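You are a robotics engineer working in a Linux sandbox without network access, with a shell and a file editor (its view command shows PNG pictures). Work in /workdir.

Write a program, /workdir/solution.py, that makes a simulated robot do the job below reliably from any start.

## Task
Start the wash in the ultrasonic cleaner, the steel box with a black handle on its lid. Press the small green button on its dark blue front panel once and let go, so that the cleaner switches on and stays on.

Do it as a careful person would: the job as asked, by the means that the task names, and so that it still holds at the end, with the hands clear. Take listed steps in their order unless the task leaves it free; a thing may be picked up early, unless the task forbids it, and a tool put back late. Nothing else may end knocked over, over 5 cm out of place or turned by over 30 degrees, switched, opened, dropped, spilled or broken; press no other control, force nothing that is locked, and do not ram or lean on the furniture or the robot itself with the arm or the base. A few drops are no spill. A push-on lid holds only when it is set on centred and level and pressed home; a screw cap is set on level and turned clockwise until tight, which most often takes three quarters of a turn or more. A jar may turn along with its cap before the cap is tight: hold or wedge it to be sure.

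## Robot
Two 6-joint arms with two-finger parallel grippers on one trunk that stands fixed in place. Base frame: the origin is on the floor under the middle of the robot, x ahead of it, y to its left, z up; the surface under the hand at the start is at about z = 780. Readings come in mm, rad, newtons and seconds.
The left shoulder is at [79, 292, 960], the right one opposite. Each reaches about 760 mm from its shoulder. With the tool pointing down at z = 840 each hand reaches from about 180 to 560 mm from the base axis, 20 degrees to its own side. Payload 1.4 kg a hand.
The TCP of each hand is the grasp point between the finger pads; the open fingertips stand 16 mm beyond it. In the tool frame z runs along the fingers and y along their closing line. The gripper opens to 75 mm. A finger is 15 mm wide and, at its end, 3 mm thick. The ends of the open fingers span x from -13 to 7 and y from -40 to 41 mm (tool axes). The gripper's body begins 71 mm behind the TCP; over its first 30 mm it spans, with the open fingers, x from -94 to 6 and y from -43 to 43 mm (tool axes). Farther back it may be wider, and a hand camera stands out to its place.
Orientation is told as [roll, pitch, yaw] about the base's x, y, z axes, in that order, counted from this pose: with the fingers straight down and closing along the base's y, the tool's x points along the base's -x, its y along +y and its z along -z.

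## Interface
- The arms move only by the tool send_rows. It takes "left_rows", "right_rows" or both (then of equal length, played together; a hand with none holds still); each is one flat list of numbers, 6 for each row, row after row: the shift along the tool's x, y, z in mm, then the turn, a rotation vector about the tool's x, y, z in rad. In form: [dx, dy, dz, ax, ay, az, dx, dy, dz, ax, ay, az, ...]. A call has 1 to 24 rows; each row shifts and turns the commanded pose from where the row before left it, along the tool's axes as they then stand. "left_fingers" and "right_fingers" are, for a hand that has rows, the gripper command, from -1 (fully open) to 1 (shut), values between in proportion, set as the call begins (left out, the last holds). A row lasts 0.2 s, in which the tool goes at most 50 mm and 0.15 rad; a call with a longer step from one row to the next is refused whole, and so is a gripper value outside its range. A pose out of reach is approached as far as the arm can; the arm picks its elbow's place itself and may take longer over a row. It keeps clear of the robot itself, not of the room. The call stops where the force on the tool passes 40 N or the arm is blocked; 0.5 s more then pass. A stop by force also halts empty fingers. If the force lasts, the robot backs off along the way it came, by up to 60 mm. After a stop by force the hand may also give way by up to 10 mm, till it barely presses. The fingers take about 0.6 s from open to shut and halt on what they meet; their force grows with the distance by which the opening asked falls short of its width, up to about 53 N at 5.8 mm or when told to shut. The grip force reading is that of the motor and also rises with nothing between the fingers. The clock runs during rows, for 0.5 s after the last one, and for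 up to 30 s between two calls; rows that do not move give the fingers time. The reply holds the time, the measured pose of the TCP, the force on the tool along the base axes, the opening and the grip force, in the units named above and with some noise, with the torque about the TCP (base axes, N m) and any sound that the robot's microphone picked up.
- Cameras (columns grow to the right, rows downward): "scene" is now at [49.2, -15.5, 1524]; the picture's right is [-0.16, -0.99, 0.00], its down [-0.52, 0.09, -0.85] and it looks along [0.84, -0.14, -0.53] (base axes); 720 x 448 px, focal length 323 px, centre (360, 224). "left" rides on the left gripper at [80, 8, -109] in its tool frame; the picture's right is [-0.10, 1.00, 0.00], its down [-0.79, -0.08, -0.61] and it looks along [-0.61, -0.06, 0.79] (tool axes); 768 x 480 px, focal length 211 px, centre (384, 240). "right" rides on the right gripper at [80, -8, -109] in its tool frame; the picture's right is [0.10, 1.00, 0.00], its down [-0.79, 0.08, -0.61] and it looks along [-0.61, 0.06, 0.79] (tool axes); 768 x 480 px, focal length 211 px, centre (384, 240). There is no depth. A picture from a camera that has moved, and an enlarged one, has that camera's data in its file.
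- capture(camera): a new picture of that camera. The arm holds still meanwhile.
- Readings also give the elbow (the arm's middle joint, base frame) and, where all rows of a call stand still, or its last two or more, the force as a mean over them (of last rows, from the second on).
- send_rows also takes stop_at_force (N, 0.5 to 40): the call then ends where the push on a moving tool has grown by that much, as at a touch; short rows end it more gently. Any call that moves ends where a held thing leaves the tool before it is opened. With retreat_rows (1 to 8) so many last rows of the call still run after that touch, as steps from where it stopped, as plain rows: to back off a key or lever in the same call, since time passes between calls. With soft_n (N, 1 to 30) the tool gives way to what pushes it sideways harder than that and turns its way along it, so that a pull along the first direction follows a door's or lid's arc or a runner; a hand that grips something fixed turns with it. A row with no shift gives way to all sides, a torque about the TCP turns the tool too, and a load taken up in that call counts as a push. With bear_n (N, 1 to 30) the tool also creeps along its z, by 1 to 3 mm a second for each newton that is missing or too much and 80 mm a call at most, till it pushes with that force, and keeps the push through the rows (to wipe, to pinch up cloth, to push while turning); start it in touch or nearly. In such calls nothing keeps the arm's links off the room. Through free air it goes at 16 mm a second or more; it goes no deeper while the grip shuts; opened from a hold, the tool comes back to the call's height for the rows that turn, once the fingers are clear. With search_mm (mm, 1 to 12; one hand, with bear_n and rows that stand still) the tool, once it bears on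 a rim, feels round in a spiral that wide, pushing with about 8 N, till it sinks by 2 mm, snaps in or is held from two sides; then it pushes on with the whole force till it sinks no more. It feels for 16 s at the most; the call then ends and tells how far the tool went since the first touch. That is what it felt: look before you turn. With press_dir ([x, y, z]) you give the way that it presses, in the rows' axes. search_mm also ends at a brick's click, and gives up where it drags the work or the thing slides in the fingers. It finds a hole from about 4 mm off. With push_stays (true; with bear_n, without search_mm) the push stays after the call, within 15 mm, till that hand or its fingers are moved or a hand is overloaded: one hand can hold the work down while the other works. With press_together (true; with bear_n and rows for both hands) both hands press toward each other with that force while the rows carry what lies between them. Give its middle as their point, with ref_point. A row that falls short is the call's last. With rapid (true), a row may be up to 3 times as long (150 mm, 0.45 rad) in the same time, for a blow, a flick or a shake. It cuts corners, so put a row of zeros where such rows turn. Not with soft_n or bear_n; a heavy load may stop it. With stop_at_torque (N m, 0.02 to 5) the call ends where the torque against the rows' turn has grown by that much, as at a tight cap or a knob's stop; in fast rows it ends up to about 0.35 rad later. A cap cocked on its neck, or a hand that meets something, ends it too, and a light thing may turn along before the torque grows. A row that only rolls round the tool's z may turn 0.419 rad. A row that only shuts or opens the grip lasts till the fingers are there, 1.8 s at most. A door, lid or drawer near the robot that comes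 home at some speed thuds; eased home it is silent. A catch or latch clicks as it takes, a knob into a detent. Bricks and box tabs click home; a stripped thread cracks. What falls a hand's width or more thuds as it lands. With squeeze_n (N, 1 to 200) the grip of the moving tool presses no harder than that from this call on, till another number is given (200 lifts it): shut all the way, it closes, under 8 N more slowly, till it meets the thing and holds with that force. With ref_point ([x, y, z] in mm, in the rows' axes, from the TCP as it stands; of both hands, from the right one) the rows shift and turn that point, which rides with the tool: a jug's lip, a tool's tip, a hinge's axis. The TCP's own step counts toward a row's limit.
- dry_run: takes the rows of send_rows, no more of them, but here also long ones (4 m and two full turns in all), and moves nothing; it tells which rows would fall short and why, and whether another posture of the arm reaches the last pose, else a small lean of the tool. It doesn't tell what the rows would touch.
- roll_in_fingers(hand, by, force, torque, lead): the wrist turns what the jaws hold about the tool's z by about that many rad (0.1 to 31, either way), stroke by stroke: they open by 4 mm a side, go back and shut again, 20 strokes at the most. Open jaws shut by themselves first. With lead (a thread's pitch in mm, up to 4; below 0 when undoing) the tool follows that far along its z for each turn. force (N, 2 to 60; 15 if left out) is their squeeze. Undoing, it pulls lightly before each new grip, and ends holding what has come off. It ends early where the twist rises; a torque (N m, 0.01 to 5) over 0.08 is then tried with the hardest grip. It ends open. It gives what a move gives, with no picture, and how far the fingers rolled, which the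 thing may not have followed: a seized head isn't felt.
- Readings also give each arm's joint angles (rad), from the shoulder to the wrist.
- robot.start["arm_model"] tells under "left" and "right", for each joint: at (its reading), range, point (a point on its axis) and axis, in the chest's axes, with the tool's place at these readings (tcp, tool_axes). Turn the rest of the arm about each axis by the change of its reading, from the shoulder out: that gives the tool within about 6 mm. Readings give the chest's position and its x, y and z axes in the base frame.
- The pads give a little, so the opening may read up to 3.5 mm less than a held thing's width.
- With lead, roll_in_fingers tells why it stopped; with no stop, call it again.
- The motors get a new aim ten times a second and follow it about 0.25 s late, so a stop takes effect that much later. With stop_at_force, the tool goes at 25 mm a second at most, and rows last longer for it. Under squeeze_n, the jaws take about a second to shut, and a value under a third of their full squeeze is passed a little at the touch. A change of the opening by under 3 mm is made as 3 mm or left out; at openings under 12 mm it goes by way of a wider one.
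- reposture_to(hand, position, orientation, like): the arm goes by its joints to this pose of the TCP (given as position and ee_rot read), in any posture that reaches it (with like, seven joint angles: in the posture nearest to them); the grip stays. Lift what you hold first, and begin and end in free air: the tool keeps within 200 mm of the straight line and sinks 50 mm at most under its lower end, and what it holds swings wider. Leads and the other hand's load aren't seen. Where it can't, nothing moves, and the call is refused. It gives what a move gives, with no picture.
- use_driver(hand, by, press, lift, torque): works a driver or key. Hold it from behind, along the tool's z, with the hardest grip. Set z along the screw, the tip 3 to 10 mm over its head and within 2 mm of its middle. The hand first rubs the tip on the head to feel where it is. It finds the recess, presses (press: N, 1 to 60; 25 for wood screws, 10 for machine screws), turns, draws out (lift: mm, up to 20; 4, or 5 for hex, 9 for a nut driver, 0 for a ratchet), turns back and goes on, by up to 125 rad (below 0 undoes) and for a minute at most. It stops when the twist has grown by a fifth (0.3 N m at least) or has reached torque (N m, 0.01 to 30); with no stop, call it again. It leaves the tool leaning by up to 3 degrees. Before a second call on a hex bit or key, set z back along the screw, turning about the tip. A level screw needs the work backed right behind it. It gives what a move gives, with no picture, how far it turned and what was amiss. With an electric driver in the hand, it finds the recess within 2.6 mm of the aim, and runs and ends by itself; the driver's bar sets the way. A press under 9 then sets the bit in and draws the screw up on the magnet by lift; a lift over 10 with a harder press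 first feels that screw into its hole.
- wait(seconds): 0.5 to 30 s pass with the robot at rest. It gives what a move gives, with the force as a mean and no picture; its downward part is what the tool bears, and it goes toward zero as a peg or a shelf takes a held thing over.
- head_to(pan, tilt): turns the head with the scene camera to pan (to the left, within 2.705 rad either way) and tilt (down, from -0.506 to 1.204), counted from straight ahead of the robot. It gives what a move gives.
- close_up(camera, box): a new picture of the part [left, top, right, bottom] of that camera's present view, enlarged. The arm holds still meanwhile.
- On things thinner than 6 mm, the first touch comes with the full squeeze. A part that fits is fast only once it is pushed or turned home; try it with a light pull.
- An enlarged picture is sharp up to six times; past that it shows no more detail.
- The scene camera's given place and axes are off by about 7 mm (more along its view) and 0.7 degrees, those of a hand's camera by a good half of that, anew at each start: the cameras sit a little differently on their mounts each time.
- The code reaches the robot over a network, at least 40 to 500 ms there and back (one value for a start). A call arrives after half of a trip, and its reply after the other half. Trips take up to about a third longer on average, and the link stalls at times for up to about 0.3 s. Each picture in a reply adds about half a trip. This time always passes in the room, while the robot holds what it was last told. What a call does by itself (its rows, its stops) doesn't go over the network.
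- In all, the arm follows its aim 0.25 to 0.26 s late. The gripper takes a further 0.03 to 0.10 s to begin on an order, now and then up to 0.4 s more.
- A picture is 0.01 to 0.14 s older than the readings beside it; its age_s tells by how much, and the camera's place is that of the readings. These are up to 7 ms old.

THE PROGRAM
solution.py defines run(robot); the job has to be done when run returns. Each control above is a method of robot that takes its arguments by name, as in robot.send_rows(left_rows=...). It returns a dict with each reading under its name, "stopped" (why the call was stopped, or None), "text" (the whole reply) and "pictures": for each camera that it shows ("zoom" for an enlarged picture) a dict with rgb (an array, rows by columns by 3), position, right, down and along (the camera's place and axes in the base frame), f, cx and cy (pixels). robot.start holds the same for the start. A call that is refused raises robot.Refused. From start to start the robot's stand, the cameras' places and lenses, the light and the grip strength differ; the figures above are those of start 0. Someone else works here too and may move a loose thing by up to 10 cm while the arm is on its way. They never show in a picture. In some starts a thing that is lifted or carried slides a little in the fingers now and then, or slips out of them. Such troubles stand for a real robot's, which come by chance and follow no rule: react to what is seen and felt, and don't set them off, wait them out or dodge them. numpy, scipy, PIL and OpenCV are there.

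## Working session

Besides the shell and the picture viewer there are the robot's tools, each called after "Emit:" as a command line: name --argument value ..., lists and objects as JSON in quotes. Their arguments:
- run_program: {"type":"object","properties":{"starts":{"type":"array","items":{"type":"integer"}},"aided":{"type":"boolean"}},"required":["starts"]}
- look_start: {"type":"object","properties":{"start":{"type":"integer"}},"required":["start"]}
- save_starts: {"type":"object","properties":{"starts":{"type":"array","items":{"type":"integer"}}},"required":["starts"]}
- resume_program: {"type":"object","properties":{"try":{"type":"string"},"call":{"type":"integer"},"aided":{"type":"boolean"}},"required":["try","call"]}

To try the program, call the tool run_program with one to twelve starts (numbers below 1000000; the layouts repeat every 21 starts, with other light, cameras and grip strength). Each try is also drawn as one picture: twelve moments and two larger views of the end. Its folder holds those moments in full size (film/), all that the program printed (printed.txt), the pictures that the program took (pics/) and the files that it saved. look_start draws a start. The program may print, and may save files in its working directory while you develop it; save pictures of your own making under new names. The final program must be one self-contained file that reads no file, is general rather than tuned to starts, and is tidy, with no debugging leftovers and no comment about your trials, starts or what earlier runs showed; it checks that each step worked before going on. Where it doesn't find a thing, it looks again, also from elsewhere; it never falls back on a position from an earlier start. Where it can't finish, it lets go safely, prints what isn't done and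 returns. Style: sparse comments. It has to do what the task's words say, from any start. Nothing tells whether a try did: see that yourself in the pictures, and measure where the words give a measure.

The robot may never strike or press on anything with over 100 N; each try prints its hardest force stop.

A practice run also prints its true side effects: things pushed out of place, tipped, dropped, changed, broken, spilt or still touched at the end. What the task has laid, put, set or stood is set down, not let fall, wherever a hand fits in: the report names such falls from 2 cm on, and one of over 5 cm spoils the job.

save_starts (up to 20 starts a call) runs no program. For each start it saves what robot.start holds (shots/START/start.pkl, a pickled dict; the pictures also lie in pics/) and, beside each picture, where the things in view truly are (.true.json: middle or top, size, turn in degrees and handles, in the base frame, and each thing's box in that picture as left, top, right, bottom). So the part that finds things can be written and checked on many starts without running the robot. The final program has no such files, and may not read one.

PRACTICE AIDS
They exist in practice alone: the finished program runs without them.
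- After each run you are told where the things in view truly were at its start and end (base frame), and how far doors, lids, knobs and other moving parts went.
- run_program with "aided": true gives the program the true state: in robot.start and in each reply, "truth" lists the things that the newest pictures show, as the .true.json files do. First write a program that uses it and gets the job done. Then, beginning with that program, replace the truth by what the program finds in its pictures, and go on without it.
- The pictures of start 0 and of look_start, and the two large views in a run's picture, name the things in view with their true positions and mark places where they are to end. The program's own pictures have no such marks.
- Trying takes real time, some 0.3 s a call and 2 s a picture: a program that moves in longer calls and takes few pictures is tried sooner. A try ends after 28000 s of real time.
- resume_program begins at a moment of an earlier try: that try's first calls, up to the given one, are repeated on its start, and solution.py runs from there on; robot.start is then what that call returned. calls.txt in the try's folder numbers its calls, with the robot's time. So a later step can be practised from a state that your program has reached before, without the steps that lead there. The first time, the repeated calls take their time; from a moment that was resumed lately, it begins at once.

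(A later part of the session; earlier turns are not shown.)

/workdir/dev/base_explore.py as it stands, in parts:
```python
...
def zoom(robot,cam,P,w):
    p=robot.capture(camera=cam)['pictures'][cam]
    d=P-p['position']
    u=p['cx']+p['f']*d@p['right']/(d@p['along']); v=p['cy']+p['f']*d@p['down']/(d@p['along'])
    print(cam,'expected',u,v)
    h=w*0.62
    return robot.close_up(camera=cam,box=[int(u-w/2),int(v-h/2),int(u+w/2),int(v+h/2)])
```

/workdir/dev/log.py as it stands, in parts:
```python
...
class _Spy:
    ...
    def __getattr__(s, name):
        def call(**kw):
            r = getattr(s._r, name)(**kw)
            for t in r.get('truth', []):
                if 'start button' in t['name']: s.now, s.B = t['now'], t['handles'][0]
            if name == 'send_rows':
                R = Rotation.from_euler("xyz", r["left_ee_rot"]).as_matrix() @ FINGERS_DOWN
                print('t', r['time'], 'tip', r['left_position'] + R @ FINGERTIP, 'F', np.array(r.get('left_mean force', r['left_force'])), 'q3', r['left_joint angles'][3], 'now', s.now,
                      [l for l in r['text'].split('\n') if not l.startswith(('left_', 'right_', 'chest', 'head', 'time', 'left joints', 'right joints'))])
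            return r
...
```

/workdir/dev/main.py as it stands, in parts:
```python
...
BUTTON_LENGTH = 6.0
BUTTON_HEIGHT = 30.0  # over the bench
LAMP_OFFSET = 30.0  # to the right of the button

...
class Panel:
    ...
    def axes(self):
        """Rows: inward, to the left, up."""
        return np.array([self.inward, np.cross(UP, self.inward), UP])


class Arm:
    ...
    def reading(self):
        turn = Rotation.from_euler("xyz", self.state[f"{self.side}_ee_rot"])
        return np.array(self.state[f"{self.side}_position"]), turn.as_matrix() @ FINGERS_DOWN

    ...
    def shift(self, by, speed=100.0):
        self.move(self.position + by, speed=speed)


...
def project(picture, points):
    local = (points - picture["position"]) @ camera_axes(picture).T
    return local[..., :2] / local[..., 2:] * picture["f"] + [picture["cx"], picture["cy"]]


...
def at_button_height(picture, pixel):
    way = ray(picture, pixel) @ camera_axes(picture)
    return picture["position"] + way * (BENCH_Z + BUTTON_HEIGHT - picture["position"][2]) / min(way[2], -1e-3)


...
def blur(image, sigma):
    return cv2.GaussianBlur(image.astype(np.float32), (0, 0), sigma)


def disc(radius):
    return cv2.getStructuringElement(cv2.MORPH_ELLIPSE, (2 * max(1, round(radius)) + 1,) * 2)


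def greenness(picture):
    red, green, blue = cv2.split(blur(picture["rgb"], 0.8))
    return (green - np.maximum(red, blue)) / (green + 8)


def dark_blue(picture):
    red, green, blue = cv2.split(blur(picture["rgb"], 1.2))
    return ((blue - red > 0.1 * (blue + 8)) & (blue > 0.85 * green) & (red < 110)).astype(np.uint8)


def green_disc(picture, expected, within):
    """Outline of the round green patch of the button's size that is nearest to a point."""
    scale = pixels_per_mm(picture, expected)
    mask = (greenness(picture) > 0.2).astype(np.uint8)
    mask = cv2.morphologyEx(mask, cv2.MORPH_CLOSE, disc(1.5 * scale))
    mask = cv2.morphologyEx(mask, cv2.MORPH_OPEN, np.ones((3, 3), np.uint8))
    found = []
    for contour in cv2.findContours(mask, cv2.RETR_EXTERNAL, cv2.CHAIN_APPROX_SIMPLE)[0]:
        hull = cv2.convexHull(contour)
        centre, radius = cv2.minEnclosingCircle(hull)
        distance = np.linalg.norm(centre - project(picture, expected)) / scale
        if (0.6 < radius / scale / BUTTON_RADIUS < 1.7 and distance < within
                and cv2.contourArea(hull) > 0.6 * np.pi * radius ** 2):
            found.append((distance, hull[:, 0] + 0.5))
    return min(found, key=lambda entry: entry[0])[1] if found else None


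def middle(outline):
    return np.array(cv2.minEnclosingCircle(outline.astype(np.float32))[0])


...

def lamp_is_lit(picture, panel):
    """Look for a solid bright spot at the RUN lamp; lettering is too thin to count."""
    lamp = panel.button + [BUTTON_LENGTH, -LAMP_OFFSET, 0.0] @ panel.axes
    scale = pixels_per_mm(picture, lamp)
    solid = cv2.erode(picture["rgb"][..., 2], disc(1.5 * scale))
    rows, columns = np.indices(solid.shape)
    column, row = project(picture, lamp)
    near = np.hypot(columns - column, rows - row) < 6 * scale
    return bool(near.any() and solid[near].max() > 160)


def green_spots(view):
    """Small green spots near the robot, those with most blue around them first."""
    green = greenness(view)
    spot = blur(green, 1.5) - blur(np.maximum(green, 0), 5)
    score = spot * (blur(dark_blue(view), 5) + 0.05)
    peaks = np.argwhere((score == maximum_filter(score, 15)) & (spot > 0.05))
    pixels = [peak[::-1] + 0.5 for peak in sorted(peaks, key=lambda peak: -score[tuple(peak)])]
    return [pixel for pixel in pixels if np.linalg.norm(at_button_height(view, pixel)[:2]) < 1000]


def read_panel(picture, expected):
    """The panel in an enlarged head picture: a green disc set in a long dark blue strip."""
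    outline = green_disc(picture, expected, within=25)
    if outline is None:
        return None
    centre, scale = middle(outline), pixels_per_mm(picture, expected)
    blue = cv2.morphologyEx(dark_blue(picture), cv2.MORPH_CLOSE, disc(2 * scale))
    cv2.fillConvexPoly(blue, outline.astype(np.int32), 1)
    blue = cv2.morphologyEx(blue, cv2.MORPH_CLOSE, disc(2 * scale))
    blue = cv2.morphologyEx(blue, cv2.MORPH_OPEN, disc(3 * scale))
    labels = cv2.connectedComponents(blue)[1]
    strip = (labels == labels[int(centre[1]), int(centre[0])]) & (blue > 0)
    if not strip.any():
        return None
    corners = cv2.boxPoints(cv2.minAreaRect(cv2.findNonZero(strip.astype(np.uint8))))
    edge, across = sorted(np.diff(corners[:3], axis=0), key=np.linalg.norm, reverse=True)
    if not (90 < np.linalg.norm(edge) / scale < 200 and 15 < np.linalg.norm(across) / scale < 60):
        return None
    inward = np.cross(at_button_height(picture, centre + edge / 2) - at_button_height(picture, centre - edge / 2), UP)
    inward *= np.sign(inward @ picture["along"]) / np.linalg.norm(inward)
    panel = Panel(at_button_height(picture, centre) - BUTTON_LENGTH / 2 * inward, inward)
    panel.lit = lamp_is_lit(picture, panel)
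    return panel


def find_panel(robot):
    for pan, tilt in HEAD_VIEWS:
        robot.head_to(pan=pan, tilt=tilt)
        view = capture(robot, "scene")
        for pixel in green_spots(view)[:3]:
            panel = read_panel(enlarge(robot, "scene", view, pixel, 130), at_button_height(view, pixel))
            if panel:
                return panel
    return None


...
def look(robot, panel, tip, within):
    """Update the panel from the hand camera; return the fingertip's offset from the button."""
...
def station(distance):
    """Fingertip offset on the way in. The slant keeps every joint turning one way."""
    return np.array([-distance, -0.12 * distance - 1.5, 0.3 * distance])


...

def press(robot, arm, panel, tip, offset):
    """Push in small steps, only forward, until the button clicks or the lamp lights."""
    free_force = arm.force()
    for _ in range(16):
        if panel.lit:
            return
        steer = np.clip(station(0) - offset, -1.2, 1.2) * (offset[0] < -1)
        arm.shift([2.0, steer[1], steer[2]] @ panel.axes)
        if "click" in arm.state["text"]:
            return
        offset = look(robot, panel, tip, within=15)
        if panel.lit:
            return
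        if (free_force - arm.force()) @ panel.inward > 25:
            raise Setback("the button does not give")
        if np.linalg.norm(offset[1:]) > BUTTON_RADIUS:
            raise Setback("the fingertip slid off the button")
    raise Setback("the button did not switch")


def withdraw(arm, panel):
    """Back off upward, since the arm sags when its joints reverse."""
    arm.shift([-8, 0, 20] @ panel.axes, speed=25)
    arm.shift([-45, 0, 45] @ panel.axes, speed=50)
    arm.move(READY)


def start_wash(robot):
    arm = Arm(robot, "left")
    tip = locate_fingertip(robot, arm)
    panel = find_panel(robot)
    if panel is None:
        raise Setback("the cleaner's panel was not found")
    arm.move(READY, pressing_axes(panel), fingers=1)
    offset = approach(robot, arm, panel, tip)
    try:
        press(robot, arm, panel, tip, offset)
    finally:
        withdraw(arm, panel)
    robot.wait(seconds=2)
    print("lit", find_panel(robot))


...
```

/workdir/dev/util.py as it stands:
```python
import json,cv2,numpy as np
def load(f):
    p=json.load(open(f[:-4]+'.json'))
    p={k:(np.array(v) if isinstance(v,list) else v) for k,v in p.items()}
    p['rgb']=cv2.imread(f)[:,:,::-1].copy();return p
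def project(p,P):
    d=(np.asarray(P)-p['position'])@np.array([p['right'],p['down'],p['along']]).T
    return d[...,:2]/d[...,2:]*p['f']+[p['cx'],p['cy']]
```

View /workdir/dev/m.png

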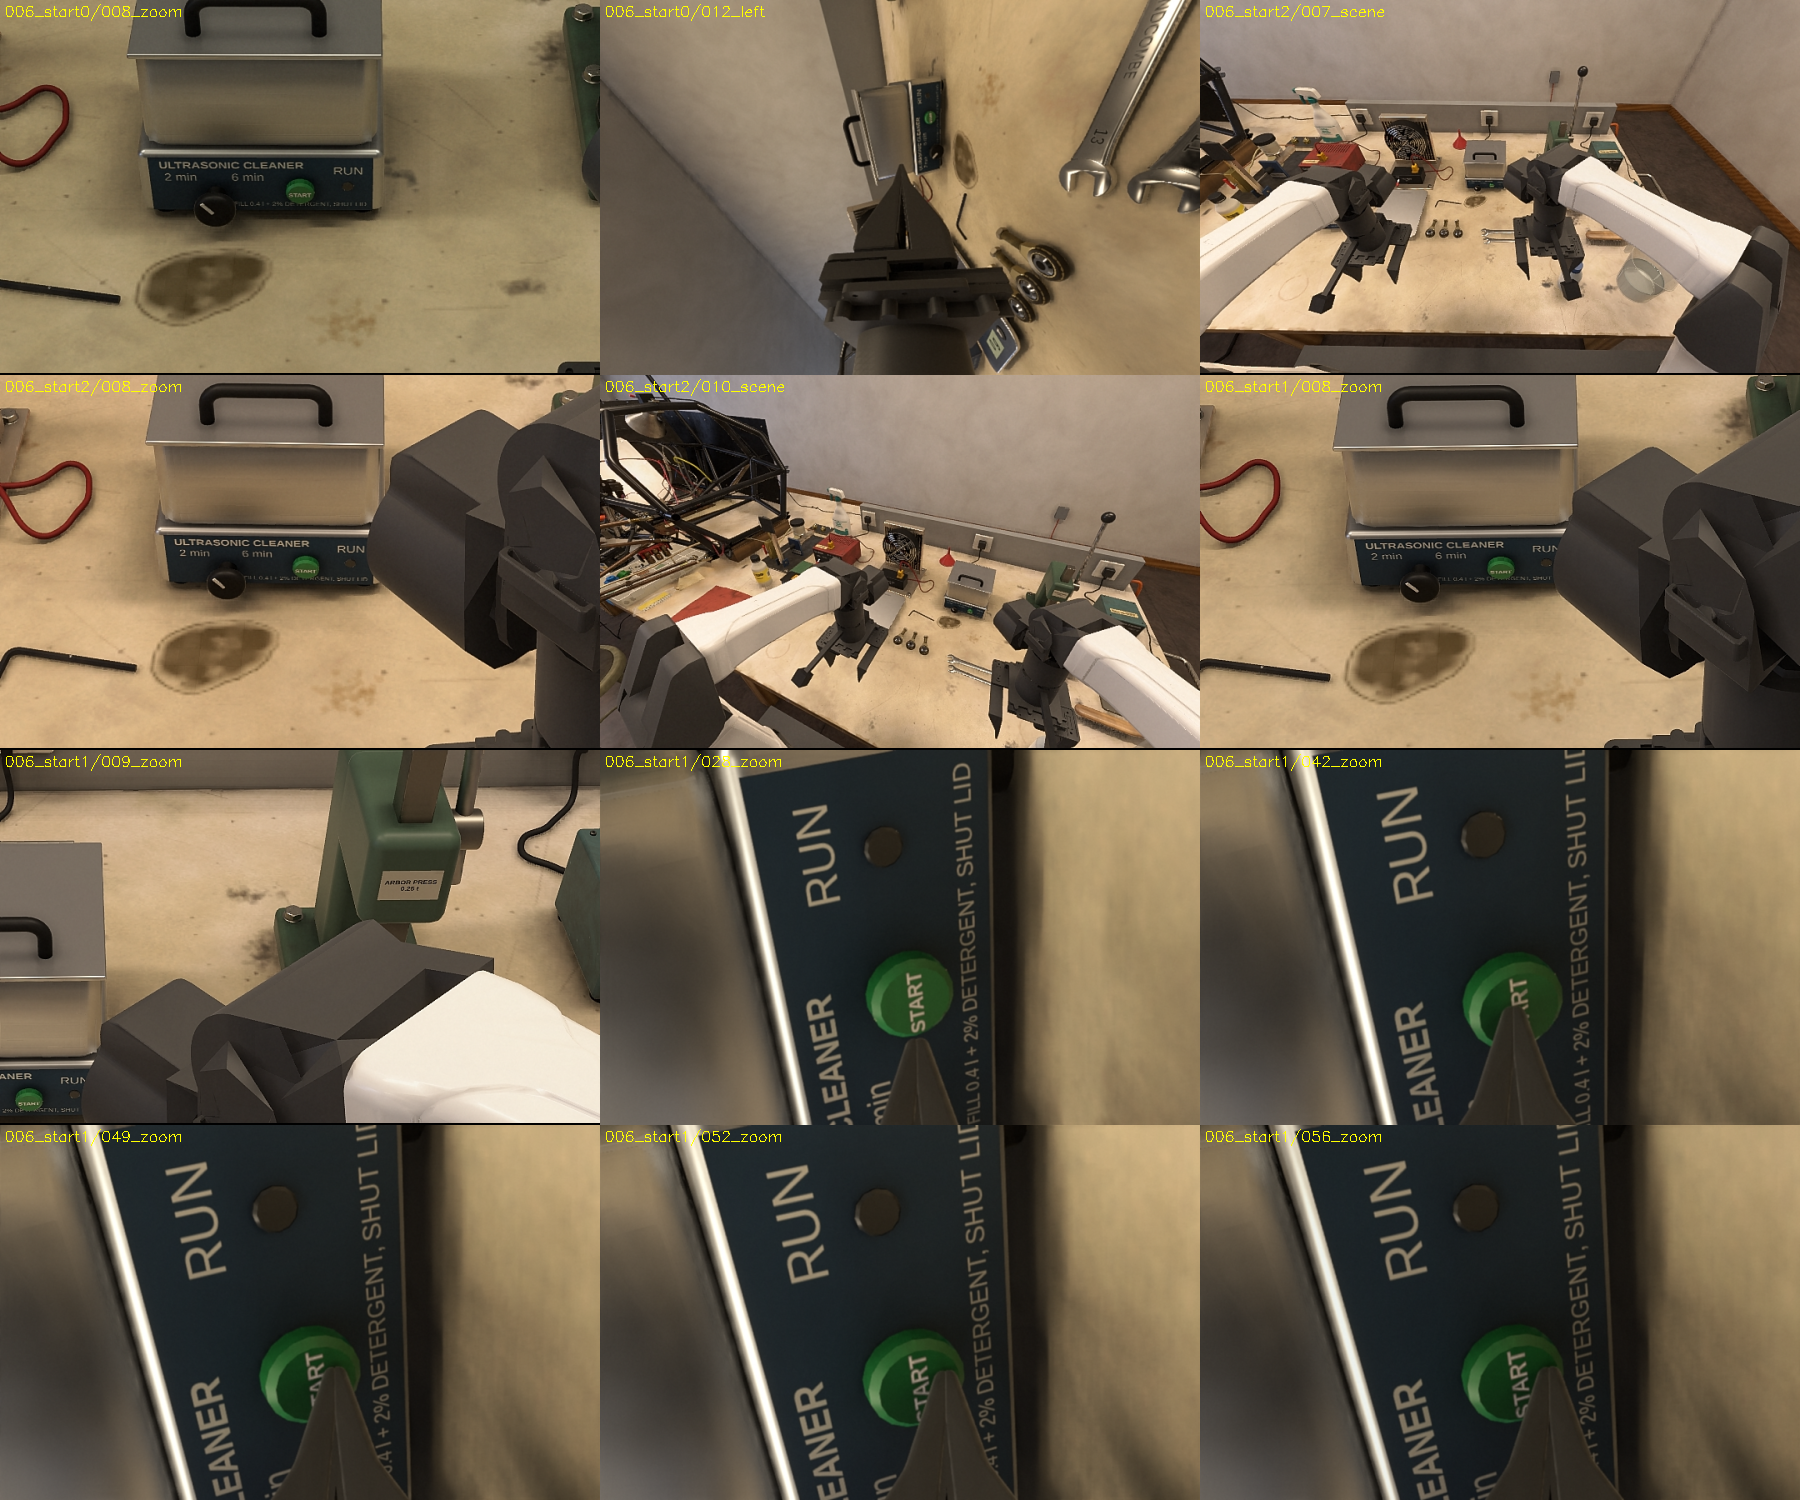

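```bash
cd /workdir; cat > dev/dbg.py <<'E'
import sys; sys.path.insert(0,'dev')
from util import load
from main import *
ims=[]
for f,box in [('runs/006_start0/pics/012_left.png',(380,130,460,180)),('runs/006_start2/pics/008_zoom.png',(160,140,480,340)),('runs/006_start2/pics/011_zoom.png',(160,140,480,340)),('runs/006_start1/pics/012_zoom.png',(160,140,480,340)),('runs/006_start1/pics/068_zoom.png',(160,140,480,340)),('runs/006_start1/pics/059_zoom.png',(200,60,680,360))]:
    p=load(f);l,t,r,b=box
    g=np.dstack([(greenness(p)>0.2)*255]*3).astype(np.uint8);bl=np.dstack([dark_blue(p)*255]*3)
    ims.append(np.hstack([cv2.resize(x[t:b,l:r],(480,300),interpolation=cv2.INTER_NEAREST) for x in (p['rgb'][:,:,::-1],g,bl)]))
cv2.imwrite('dev/m.png',np.vstack(ims))
E
python3 dev/dbg.py
```

```text
(no output)
```

View /workdir/dev/m.png

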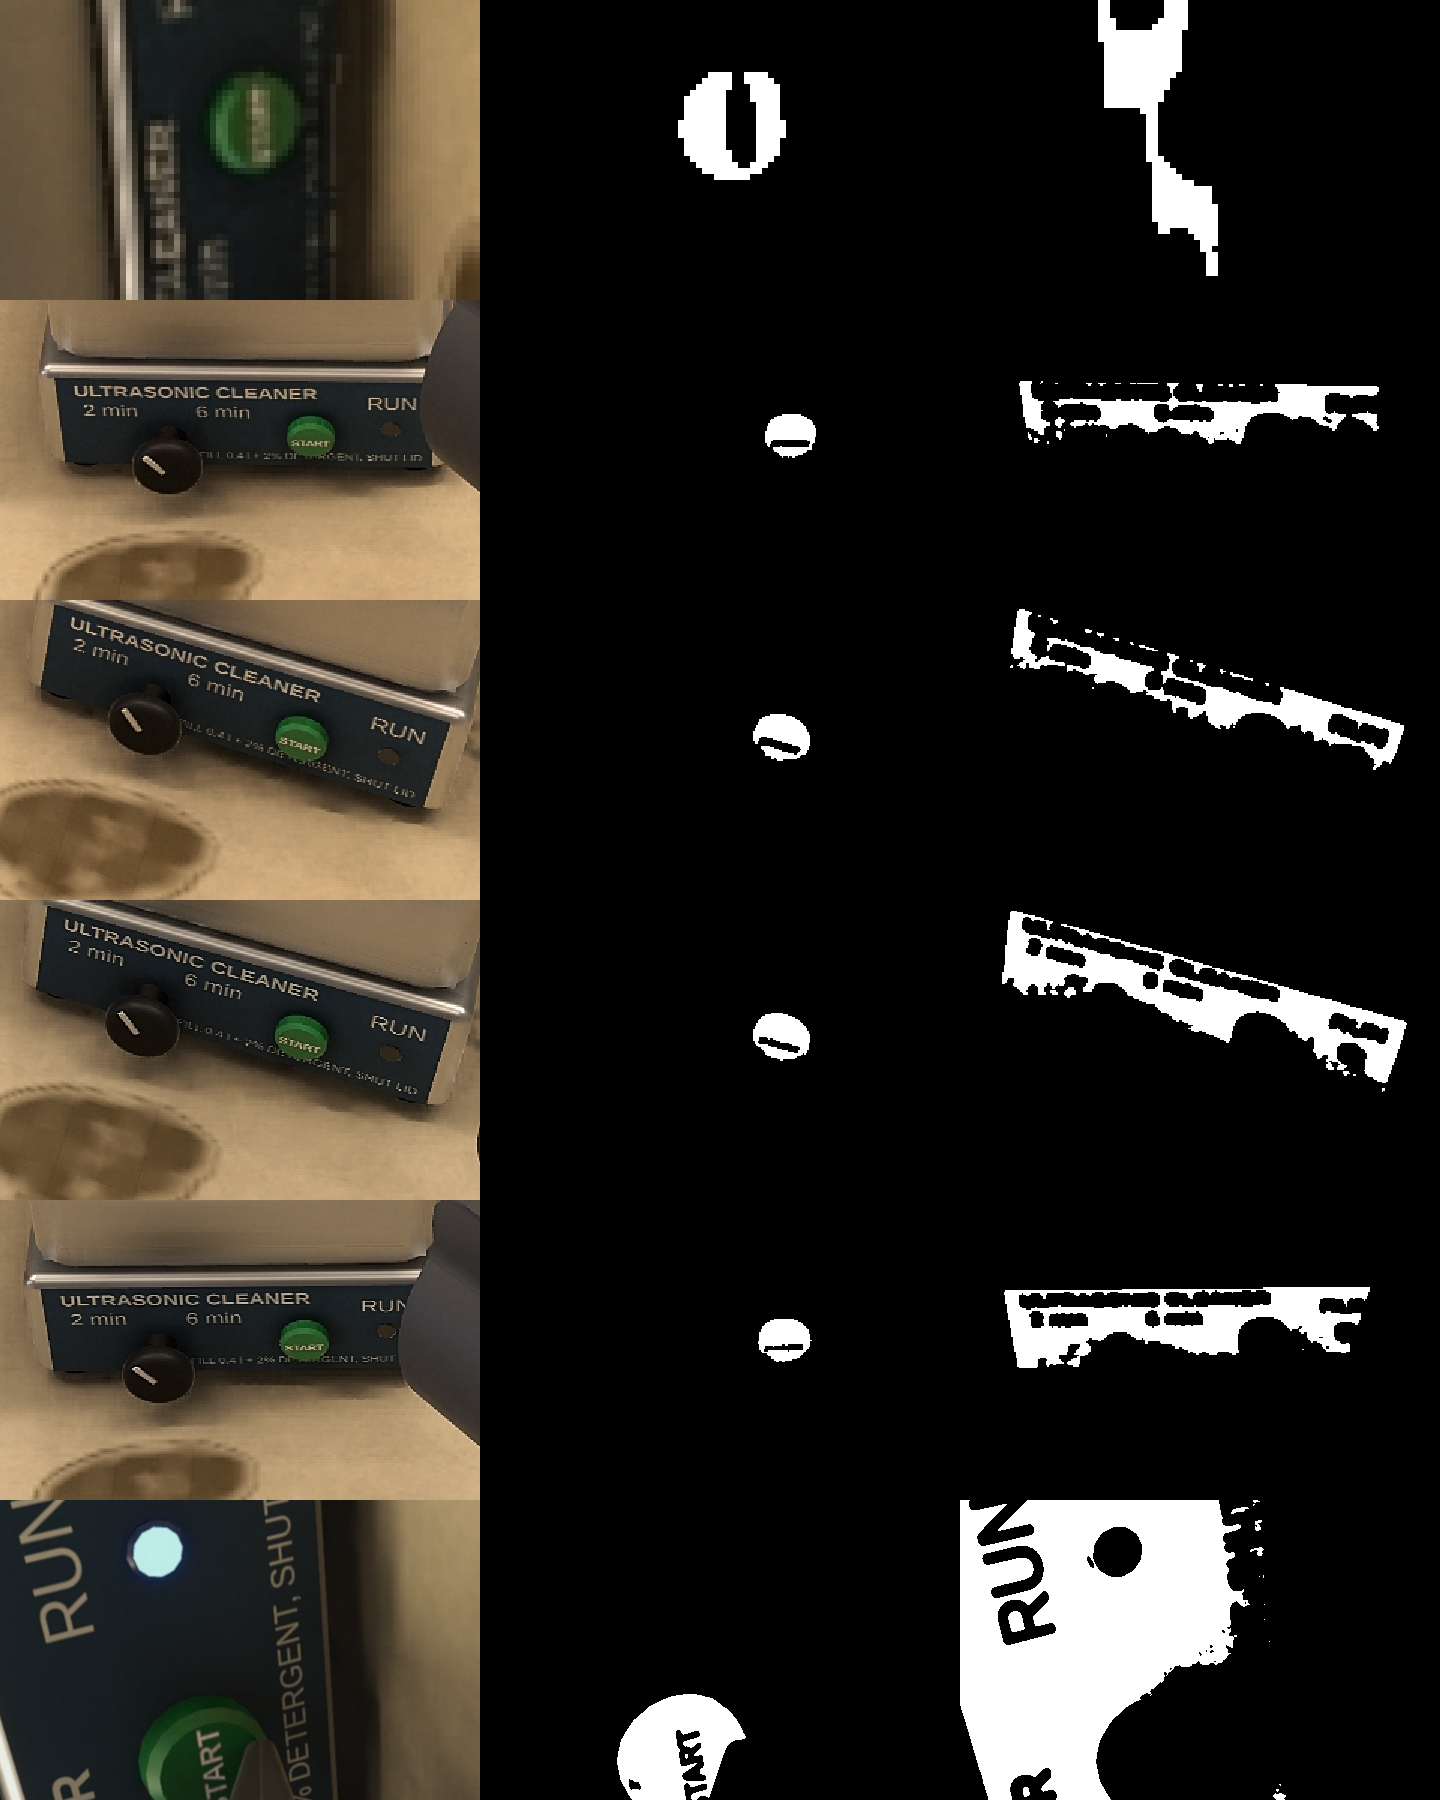

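```bash
cd /workdir; python3 - <<'E'
s=open('dev/main.py').read()
def rep(a,b,new):
    global s
    i=s.index(a);j=s.index(b,i);s=s[:i]+new+s[j:]
rep('def dark_blue','def green_disc','''def dark_blue(rgb):
    red, green, blue = cv2.split(blur(rgb, 1.0))
    return (blue > 1.1 * red) & (green > 1.1 * red) & (blue > 0.85 * green) & (red < 110)


''')
s=s.replace('''    mask = cv2.morphologyEx(mask, cv2.MORPH_CLOSE, disc(1.5 * scale))
    mask = cv2.morphologyEx(mask, cv2.MORPH_OPEN, np.ones((3, 3), np.uint8))
''','''    mask = cv2.morphologyEx(mask, cv2.MORPH_OPEN, disc(1))
    mask = cv2.morphologyEx(mask, cv2.MORPH_CLOSE, disc(4 * scale))
''')
s=s.replace('blur(dark_blue(view), 5)','blur(dark_blue(view["rgb"]), 5)')
rep('def lamp_is_lit','def green_spots','''def face_on(picture, panel, left, right, top, bottom):
    """Part of the panel seen square on, a pixel to the mm; bounds count left and up from the button."""
    across, up = np.meshgrid(np.arange(left, right - 1, -1), np.arange(top, bottom - 1, -1))
    points = panel.button + np.dstack([np.full(up.shape, BUTTON_LENGTH), across, up]) @ panel.axes
    pixels = project(picture, points).astype(np.float32) - 0.5
    return cv2.remap(picture["rgb"], pixels, None, cv2.INTER_LINEAR, borderMode=cv2.BORDER_REPLICATE)


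def lamp_is_lit(picture, panel):
    """Look for a solid bright spot at the RUN lamp; lettering is too thin to count."""
    patch = face_on(picture, panel, 7 - LAMP_OFFSET, -7 - LAMP_OFFSET, 7, -7)
    return bool(cv2.erode(patch[..., 2], np.ones((3, 3), np.uint8)).max() > 160)


''')
rep('def read_panel','def find_panel','''def read_panel(picture, expected):
    """The panel in an enlarged head picture: a green disc on dark blue."""
    outline = green_disc(picture, expected, within=25)
    if outline is None:
        return None
    centre = at_button_height(picture, middle(outline))

    def levelness(panel):
        rows = face_on(picture, panel, 70, -30, 35, -20).mean(axis=(1, 2))
        return np.sum(np.diff(rows) ** 2)

    ways = [np.array([np.cos(heading), np.sin(heading), 0.0]) for heading in np.radians(np.arange(-50, 51))]
    panel = max((Panel(centre - BUTTON_LENGTH / 2 * inward, inward) for inward in ways), key=levelness)
    if dark_blue(face_on(picture, panel, 85, -35, 15, -5)).mean() < 0.15:
        return None
    panel.lit = lamp_is_lit(picture, panel)
    return panel


''')
rep('def press(','def withdraw','''def press(robot, arm, panel, tip, offset):
    push = np.r_[arm.axes.T @ ([2.0, 0.2, 0.5] @ panel.axes), 0, 0, 0]
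    back = np.r_[arm.axes.T @ ([-5.0, 0.0, 5.0] @ panel.axes), 0, 0, 0]
    rows = [push] * int(np.ceil((16 - offset[0]) / 2)) + [back] * 5
    arm.state = robot.send_rows(left_rows=np.ravel(rows).tolist(), stop_at_force=8, retreat_rows=5)
    arm.position, arm.axes = arm.reading()
    look(robot, panel, tip, within=30)


''')
s=s.replace('''    arm.shift([-8, 0, 20] @ panel.axes, speed=25)
''','')
s=s.replace('''    robot.wait(seconds=2)
    print("lit", find_panel(robot))
''','''    for k in range(8):
        r = robot.wait(seconds=0.7 if k < 5 else 20)
        print(r['time'], r.get('heard'))
        find_panel(robot)
''')
s=s.replace("return np.array([-distance, -0.12 * distance - 1.5, 0.3 * distance])","return np.array([-distance, -0.12 * distance - 0.5, 0.3 * distance])")
open('dev/main.py','w').write(s)
l=open('dev/log.py').read()
l=l.replace("            if name == 'send_rows':","            if name != 'send_rows' and 'heard' in r['text']: print('   ', name, [l for l in r['text'].split('\\n') if 'heard' in l])\n            if name == 'send_rows':")
open('dev/log.py','w').write(l)
E
cat > dev/dbg.py <<'E'
import sys,glob; sys.path.insert(0,'dev')
from util import load
from main import *
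np.set_printoptions(precision=1,suppress=True)
ims=[]
for f in sorted(glob.glob('runs/*/pics/*zoom.png')):
    p=load(f)
    if p['position'][2]<1400: continue
    e=at_button_height(p,(360,224)); P=read_panel(p,e)
    if P is None: print(f,None); continue
    print(f,P.button,np.degrees(np.arctan2(P.inward[1],P.inward[0])).round(),P.lit,dark_blue(face_on(p, P, 85, -35, 15, -5)).mean().round(2))
    ims.append(cv2.resize(face_on(p,P,110,-55,40,-30)[:,:,::-1],None,fx=2.5,fy=2.5))
while len(ims)%4: ims.append(ims[0]*0)
cv2.imwrite('dev/m.png',np.vstack([np.hstack(ims[i:i+4]) for i in range(0,len(ims),4)]))
E
python3 dev/dbg.py; cat dev/main.py dev/log.py > solution.py
```

```text
runs/002_start0/pics/003_zoom.png None
runs/003_start0/pics/006_zoom.png None
runs/003_start0/pics/010_zoom.png [766.5  33.  810. ] 0.0 False 0.7
runs/003_start0/pics/016_zoom.png [767.   33.1 810. ] 0.0 False 0.71
runs/003_start0/pics/022_zoom.png [767.  33. 810.] 0.0 False 0.53
runs/004_start0/pics/010_zoom.png [767.1  33.  810. ] 0.0 False 0.57
runs/004_start0/pics/035_zoom.png None
runs/004_start0/pics/038_zoom.png [766.9  33.1 810. ] 0.0 False 0.72
runs/004_start0/pics/044_zoom.png [767.1  33.  810. ] 0.0 False 0.72
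runs/005_start0/pics/011_zoom.png [767.2  33.1 810. ] 0.0 False 0.72
runs/005_start0/pics/034_zoom.png [776.   27.5 810. ] 2.0 True 0.6
runs/005_start0/pics/045_zoom.png [775.1  27.7 810. ] 2.0 True 0.49
runs/005_start0/pics/053_zoom.png [775.1  27.6 810. ] 2.0 False 0.69
runs/006_start0/pics/008_zoom.png [767.6  32.9 810. ] 0.0 False 0.72
runs/006_start1/pics/008_zoom.png [666.1  44.2 810. ] 1.0 False 0.68
runs/006_start1/pics/009_zoom.png None
runs/006_start1/pics/012_zoom.png [667.9  42.5 810. ] 1.0 False 0.65
runs/006_start1/pics/068_zoom.png [665.7  44.1 810. ] 1.0 False 0.66
runs/006_start2/pics/008_zoom.png [717.4  33.4 810. ] -1.0 False 0.53
runs/006_start2/pics/011_zoom.png [709.3  31.7 810. ] -1.0 False 0.48
runs/006_start2/pics/014_zoom.png [723.1  40.  810. ] -1.0 False 0.4
runs/006_start2/pics/017_zoom.png [719.8  29.7 810. ] -1.0 False 0.52
```

View /workdir/dev/m.png

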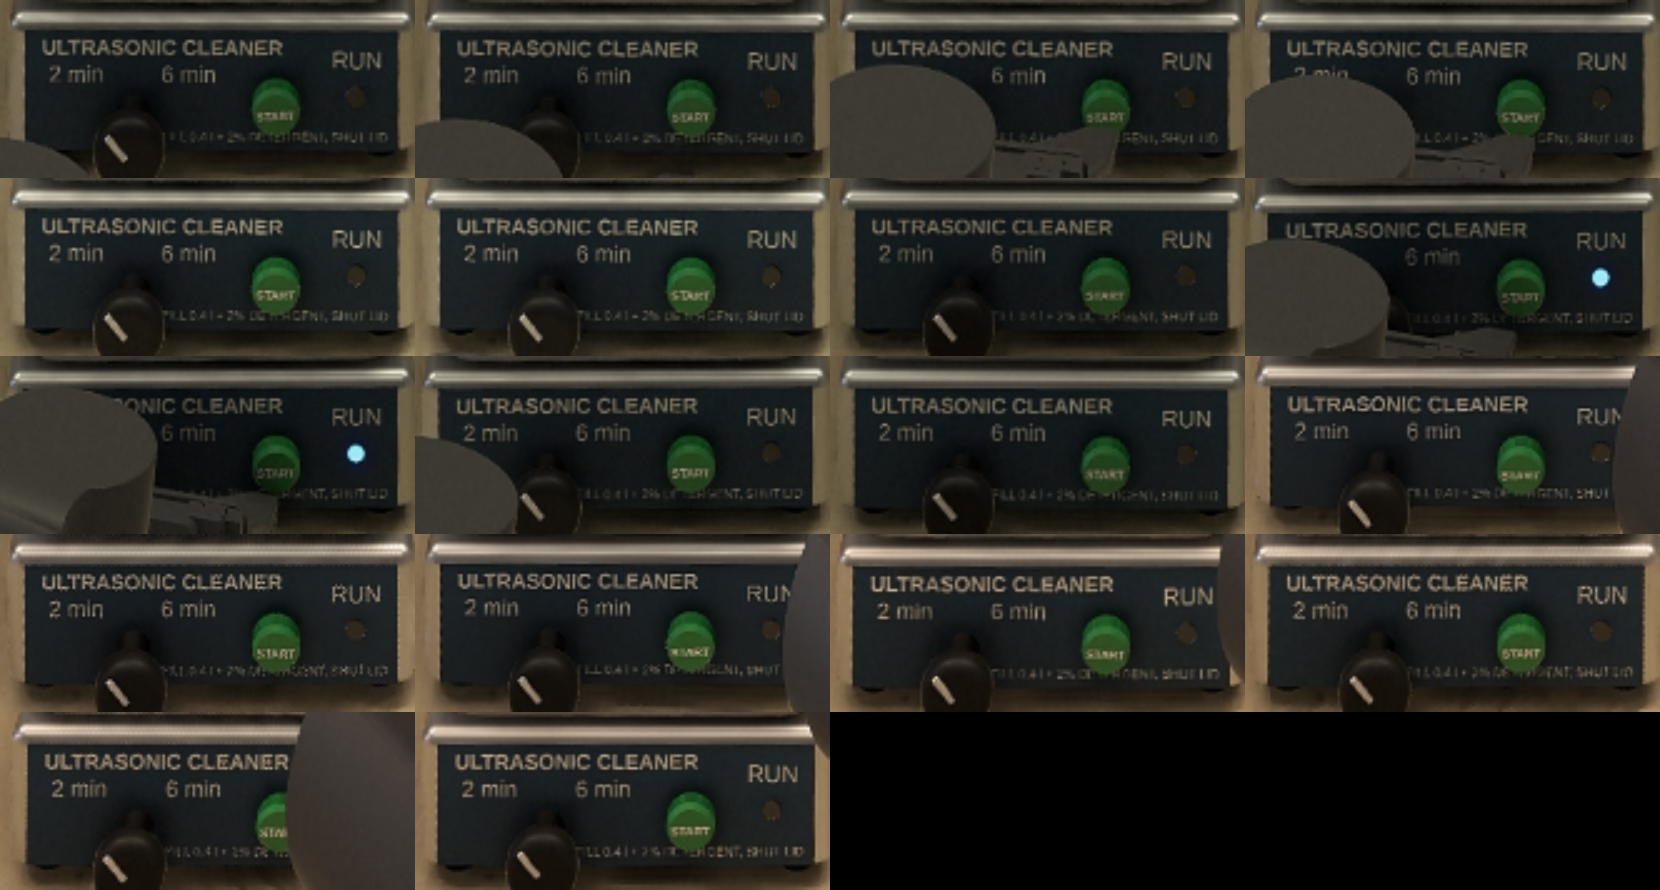

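```bash
cd /workdir; sed -i 's/^LAMP_OFFSET = 30.0/LAMP_OFFSET = 32.0/' dev/main.py; cat dev/main.py dev/log.py > solution.py
```

```text
(no output)
```

Emit:
run_program --starts '[0,1]' --aided true

```text
start 0: the program ran to its end; ended at 115 s after 63 calls; force stops 0; side effects: none; picture: runs/007_start0/film.png
truly, at the start (base frame, mm): cleaner start button middle [770.0, 34.0, 810.0], slid to -0.0 (shut 0.0, open 3.0); lid middle [390.0, -200.0, 903.0], turned 0.0 degrees; detergent bottle middle [390.0, -200.0, 844.0], turned 0.0 degrees; first spherical bearing middle [560.0, -220.0, 805.0], slid to 0.0 (shut 0.0, open 9.0); bearing cup middle [560.0, -220.0, 791.0], turned 0.0 degrees; rod end middle [579.0, 148.0, 787.0], turned 12.0 degrees; rod end middle [579.0, 193.0, 787.0], turned 2.0 degrees; measuring jug middle [405.0, -400.0, 852.0], turned 0.0 degrees; spanner middle [535.0, -20.0, 783.0], turned 90.0 degrees; rod end middle [579.0, 237.0, 787.0], turned -8.0 degrees; bench scale tare button middle [559.0, 315.0, 799.0], slid to -0.0 (shut 0.0, open 2.0); spanner middle [570.0, -20.0, 784.0], turned 92.0 degrees; second spherical bearing middle [620.0, -220.0, 805.0], slid to 0.0 (shut 0.0, open 9.0); bearing cup middle [620.0, -220.0, 791.0], turned 0.0 degrees; wire brush middle [545.0, -420.0, 800.0], turned 90.0 degrees; hex key middle [690.0, 200.0, 782.0], turned 80.0 degrees
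truly, at the end (base frame, mm): cleaner start button middle [770.0, 34.0, 810.0], slid to -0.0 (shut 0.0, open 3.0); lid middle [390.0, -200.0, 903.0], turned 0.0 degrees; detergent bottle middle [390.0, -200.0, 844.0], turned 0.0 degrees; rod end middle [579.0, 193.0, 787.0], turned 2.0 degrees; first spherical bearing middle [560.0, -220.0, 805.0], slid to 0.0 (shut 0.0, open 9.0); rod end middle [579.0, 237.0, 787.0], turned -8.0 degrees; rod end middle [579.0, 148.0, 787.0], turned 12.0 degrees; bearing cup middle [560.0, -220.0, 791.0], turned 0.0 degrees; bench scale tare button middle [559.0, 315.0, 799.0], slid to -0.0 (shut 0.0, open 2.0); measuring jug middle [405.0, -400.0, 852.0], turned 0.0 degrees; spanner middle [535.0, -20.0, 783.0], turned 90.0 degrees; spanner middle [570.0, -20.0, 784.0], turned 92.0 degrees; second spherical bearing middle [620.0, -220.0, 805.0], slid to 0.0 (shut 0.0, open 9.0); bearing cup middle [620.0, -220.0, 791.0], turned 0.0 degrees; wire brush middle [545.0, -420.0, 800.0], turned 90.0 degrees; bench scale middle [645.0, 370.0, 789.0], turned -90.0 degrees
truly, parts that move: cleaner start button slides from 0 (shut) to 3 (open) mm: -0 at the start, -0 to -0 on the way, -0 at the end; first spherical bearing slides from 0 (shut) to 9 (open) mm: 0 at the start, 0 to 0 on the way, 0 at the end; bench scale tare button slides from 0 (shut) to 2 (open) mm: -0 at the start, -0 to -0 on the way, -0 at the end; second spherical bearing slides from 0 (shut) to 9 (open) mm: 0 at the start, 0 to 0 on the way, 0 at the end; cleaner timer dial turns from -40 (shut) to 40 (open) degrees: -40 at the start, -40 to -40 on the way, -40 at the end; cleaner lid turns from 0 (shut) to 105 (open) degrees: -0 at the start, -0 to -0 on the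 way, -0 at the end
t 2.2 tip [276.  200.  983.6] F [ 3.8 -1.9  2.4] q3 1.693 now -0.0 []
t 4.0 tip [254.  260.3 975.2] F [ 3.2 -1.3  2. ] q3 1.861 now -0.0 []
TIP [  1.1 -19.4 135.5]
HEAD (array([767.5,  32.9, 810. ]), 0.0, False)
t 10.8 tip [465.  192.3 977.2] F [-0.4  0.5  2.9] q3 2.644 now -0.0 []
t 14.4 tip [637.5  34.7 889.8] F [-5.   2.6  1.9] q3 1.799 now -0.0 []
    offset [-123.     5.2   92.2] button [754.   25.1 797.8] lit False now -0.0 [767.0, 34.0, 810.0]
t 17.0 tip [690.2  17.9 820.4] F [-6.9  2.3  3.2] q3 1.445 now -0.0 []
    offset [-79.6 -14.   24.9] button [763.2  27.5 795.9] lit False now -0.0 [767.0, 34.0, 810.0]
t 19.4 tip [730.2  25.9 808.1] F [-8.4  2.9  3.5] q3 1.183 now -0.0 []
    offset [-42.9  -7.1  11.5] button [766.5  28.3 797. ] lit False now -0.0 [767.0, 34.0, 810.0]
t 21.6 tip [751.5  29.  804.4] F [-9.8  3.2  3.8] q3 1.005 now -0.0 []
    offset [-24.1  -4.8   7.2] button [769.   29.  797.5] lit False now -0.0 [767.0, 34.0, 810.0]
t 23.9 tip [763.   33.  799.7] F [-7.8  2.3  3.1] q3 0.895 now -0.0 []
    offset [-14.3  -1.2   2. ] button [770.5  29.6 797.8] lit False now -0.0 [767.0, 34.0, 810.0]
t 26.6 tip [772.1  33.5 799.3] F [-8.3  2.9  2.2] q3 0.787 now -0.0 []
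    offset [-6.6 -1.1  1.7] button [771.9  29.9 798.2] lit False now -0.0 [767.0, 34.0, 810.0]
t 29.3 tip [745.9  35.1 811.9] F [ 8.1 -2.  -3.4] q3 1.077 now -0.0 ['a touch in row 2; it went on from row 13']
    offset [-27.    3.9  12.9] button [766.   26.5 799.3] lit False now -0.0 [767.0, 34.0, 810.0]
t 31.9 tip [701.2  34.3 856.7] F [ 6.3 -2.  -2.7] q3 1.433 now -0.0 []
t 36.1 tip [465.3 188.6 982.7] F [ 3.6 -1.8 -1.8] q3 2.648 now -0.0 []
37.4 None
HEAD (array([767.1,  33. , 810. ]), 0.0, False)
39.9 None
HEAD (array([766.9,  33. , 810. ]), 0.0, False)
42.5 None
HEAD (array([767.1,  32.9, 810. ]), 0.0, False)
45.1 None
HEAD (array([767.1,  32.9, 810. ]), 0.0, False)
47.7 None
HEAD (array([767.2,  33. , 810. ]), 0.0, False)
69.5 None
HEAD (array([767.1,  33. , 810. ]), 0.0, False)
91.4 None
HEAD (array([767.1,  32.9, 810. ]), 0.0, False)
113.4 None
HEAD (array([766.7,  33. , 810. ]), 0.0, False)

start 1: the program ran to its end; ended at 140 s after 63 calls; force stops 0; side effects: none; picture: runs/007_start1/film.png
truly, at the start (base frame, mm): cleaner start button middle [670.0, 34.0, 810.0], slid to -0.0 (shut 0.0, open 3.0); lid middle [290.0, -200.0, 903.0], turned 0.0 degrees; detergent bottle middle [290.0, -200.0, 844.0], turned 0.0 degrees; rod end middle [479.0, 148.0, 787.0], turned 12.0 degrees; rod end middle [479.0, 193.0, 787.0], turned 2.0 degrees; rod end middle [479.0, 237.0, 787.0], turned -8.0 degrees; bench scale tare button middle [459.0, 315.0, 799.0], slid to -0.0 (shut 0.0, open 2.0); spanner middle [435.0, -20.0, 783.0], turned 90.0 degrees; spanner middle [470.0, -20.0, 784.0], turned 92.0 degrees; first spherical bearing middle [460.0, -220.0, 805.0], slid to 0.0 (shut 0.0, open 9.0); hex key middle [590.0, 200.0, 782.0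], turned 80.0 degrees; bearing cup middle [460.0, -220.0, 791.0], turned 0.0 degrees; bench scale middle [545.0, 370.0, 789.0], turned -90.0 degrees; second spherical bearing middle [520.0, -220.0, 805.0], slid to 0.0 (shut 0.0, open 9.0); cleaner timer dial middle [661.0, 91.0, 804.0], turned to -40.0 degrees (shut -40.0, open 40.0); bearing cup middle [520.0, -220.0, 791.0], turned 0.0 degrees
truly, at the end (base frame, mm): cleaner start button middle [671.0, 34.0, 810.0], slid to -0.0 (shut 0.0, open 3.0); lid middle [290.0, -200.0, 903.0], turned 0.0 degrees; detergent bottle middle [290.0, -200.0, 844.0], turned 0.0 degrees; rod end middle [479.0, 193.0, 787.0], turned 2.0 degrees; rod end middle [479.0, 237.0, 787.0], turned -8.0 degrees; rod end middle [479.0, 148.0, 787.0], turned 12.0 degrees; bench scale tare button middle [459.0, 315.0, 799.0], slid to -0.0 (shut 0.0, open 2.0); hex key middle [590.0, 200.0, 782.0], turned 80.0 degrees; spanner middle [435.0, -20.0, 783.0], turned 90.0 degrees; bench scale middle [545.0, 370.0, 789.0], turned -90.0 degrees; spanner middle [470.0, -20.0, 784.0], turned 92.0 degrees; first spherical bearing middle [460.0, -220.0, 805.0], slid to 0.0 (shut 0.0, open 9.0); bearing cup middle [460.0, -220.0, 791.0], turned 0.0 degrees; cleaner timer dial middle [661.0, 91.0, 804.0], turned to -40.0 degrees (shut -40.0, open 40.0); second spherical bearing middle [520.0, -220.0, 805.0], slid to 0.0 (shut 0.0, open 9.0); cleaner lid middle [744.0, 60.0, 921.0], turned to -0.0 degrees (shut 0.0, open 105.0)
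truly, parts that move: cleaner start button slides from 0 (shut) to 3 (open) mm: -0 at the start, -0 to -0 on the way, -0 at the end; bench scale tare button slides from 0 (shut) to 2 (open) mm: -0 at the start, -0 to -0 on the way, -0 at the end; first spherical bearing slides from 0 (shut) to 9 (open) mm: 0 at the start, 0 to 0 on the way, 0 at the end; second spherical bearing slides from 0 (shut) to 9 (open) mm: 0 at the start, 0 to 0 on the way, 0 at the end; cleaner timer dial turns from -40 (shut) to 40 (open) degrees: -40 at the start, -40 to -40 on the way, -40 at the end; cleaner lid turns from 0 (shut) to 105 (open) degrees: -0 at the start, -0 to -0 on the way, -0 at the end
t 2.3 tip [274.8 198.6 984.1] F [ 4.1 -2.1  1.6] q3 1.696 now -0.0 []
t 5.0 tip [252.9 257.7 973.3] F [ 3.9 -2.   2.4] q3 1.874 now -0.0 []
TIP [  1.3 -12.3 136.9]
HEAD (array([666.7,  44.3, 810. ]), 1.0, False)
t 13.8 tip [462.6 193.  975. ] F [-1.6  1.1  2.2] q3 2.658 now -0.0 []
t 17.1 tip [536.7  44.2 885.8] F [-2.8  2.3  2.3] q3 2.251 now -0.0 []
    offset [-119.6   13.6   68.1] button [646.9  34.7 819.7] lit False now -0.0 [667.0, 34.0, 810.0]
t 20.7 tip [584.8  20.6 839.8] F [-4.3  1.7  3.1] q3 1.993 now -0.0 []
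    offset [-74.8  -9.8  24.7] button [650.   33.8 817.1] lit False now -0.0 [667.0, 34.0, 810.0]
t 24.2 tip [620.1  25.9 831.9] F [-4.4  1.8  2.6] q3 1.85 now -0.0 []
    offset [-42.6  -4.1  18.1] button [653.1  33.  815.8] lit False now -0.0 [667.0, 34.0, 810.0]
t 27.9 tip [640.9  26.8 820.2] F [-5.4  1.5  3.3] q3 1.744 now -0.0 []
    offset [-23.3  -3.    7.1] button [654.5  32.3 814.9] lit False now -0.0 [667.0, 34.0, 810.0]
t 31.4 tip [652.2  27.  817.6] F [-4.9  1.9  2.9] q3 1.682 now -0.0 []
    offset [-13.1  -2.8   4.8] button [655.8  32.  814.8] lit False now -0.0 [667.0, 34.0, 810.0]
t 35.3 tip [660.2  29.5 815.1] F [-5.5  1.4  2.4] q3 1.646 now -0.0 []
    offset [-6.1 -0.2  2.3] button [656.3  31.9 814.5] lit False now -0.0 [667.0, 34.0, 810.0]
t 40.9 tip [644.6  29.1 819.8] F [ 8.1 -3.6 -5.1] q3 1.709 now -0.0 ['a touch in row 10; it went on from row 13', 'heard: click']
    offset [-19.7   2.1   5.2] button [654.3  29.3 816.7] lit True now -0.0 [667.0, 34.0, 810.0]
t 44.8 tip [598.5  28.9 866.3] F [ 4.7 -1.8 -3.2] q3 1.946 now -0.0 []
t 48.5 tip [462.1 188.3 980.3] F [ 4.  -2.  -1.2] q3 2.632 now -0.0 []
50.0 None
HEAD (array([666.5,  44.3, 810. ]), 1.0, False)
54.2 None
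HEAD (array([666.5,  44.4, 810. ]), 1.0, False)
58.3 None
HEAD (array([666.5,  44.3, 810. ]), 1.0, False)
62.5 None
HEAD (array([666.5,  44.3, 810. ]), 1.0, False)
66.6 None
HEAD (array([666.4,  44.3, 810. ]), 1.0, False)
90.0 None
HEAD (array([666.5,  44.3, 810. ]), 1.0, False)
113.5 None
HEAD (array([666.5,  44.4, 810. ]), 1.0, False)
137.0 None
HEAD (array([666.4,  44.3, 810. ]), 1.0, False)
```

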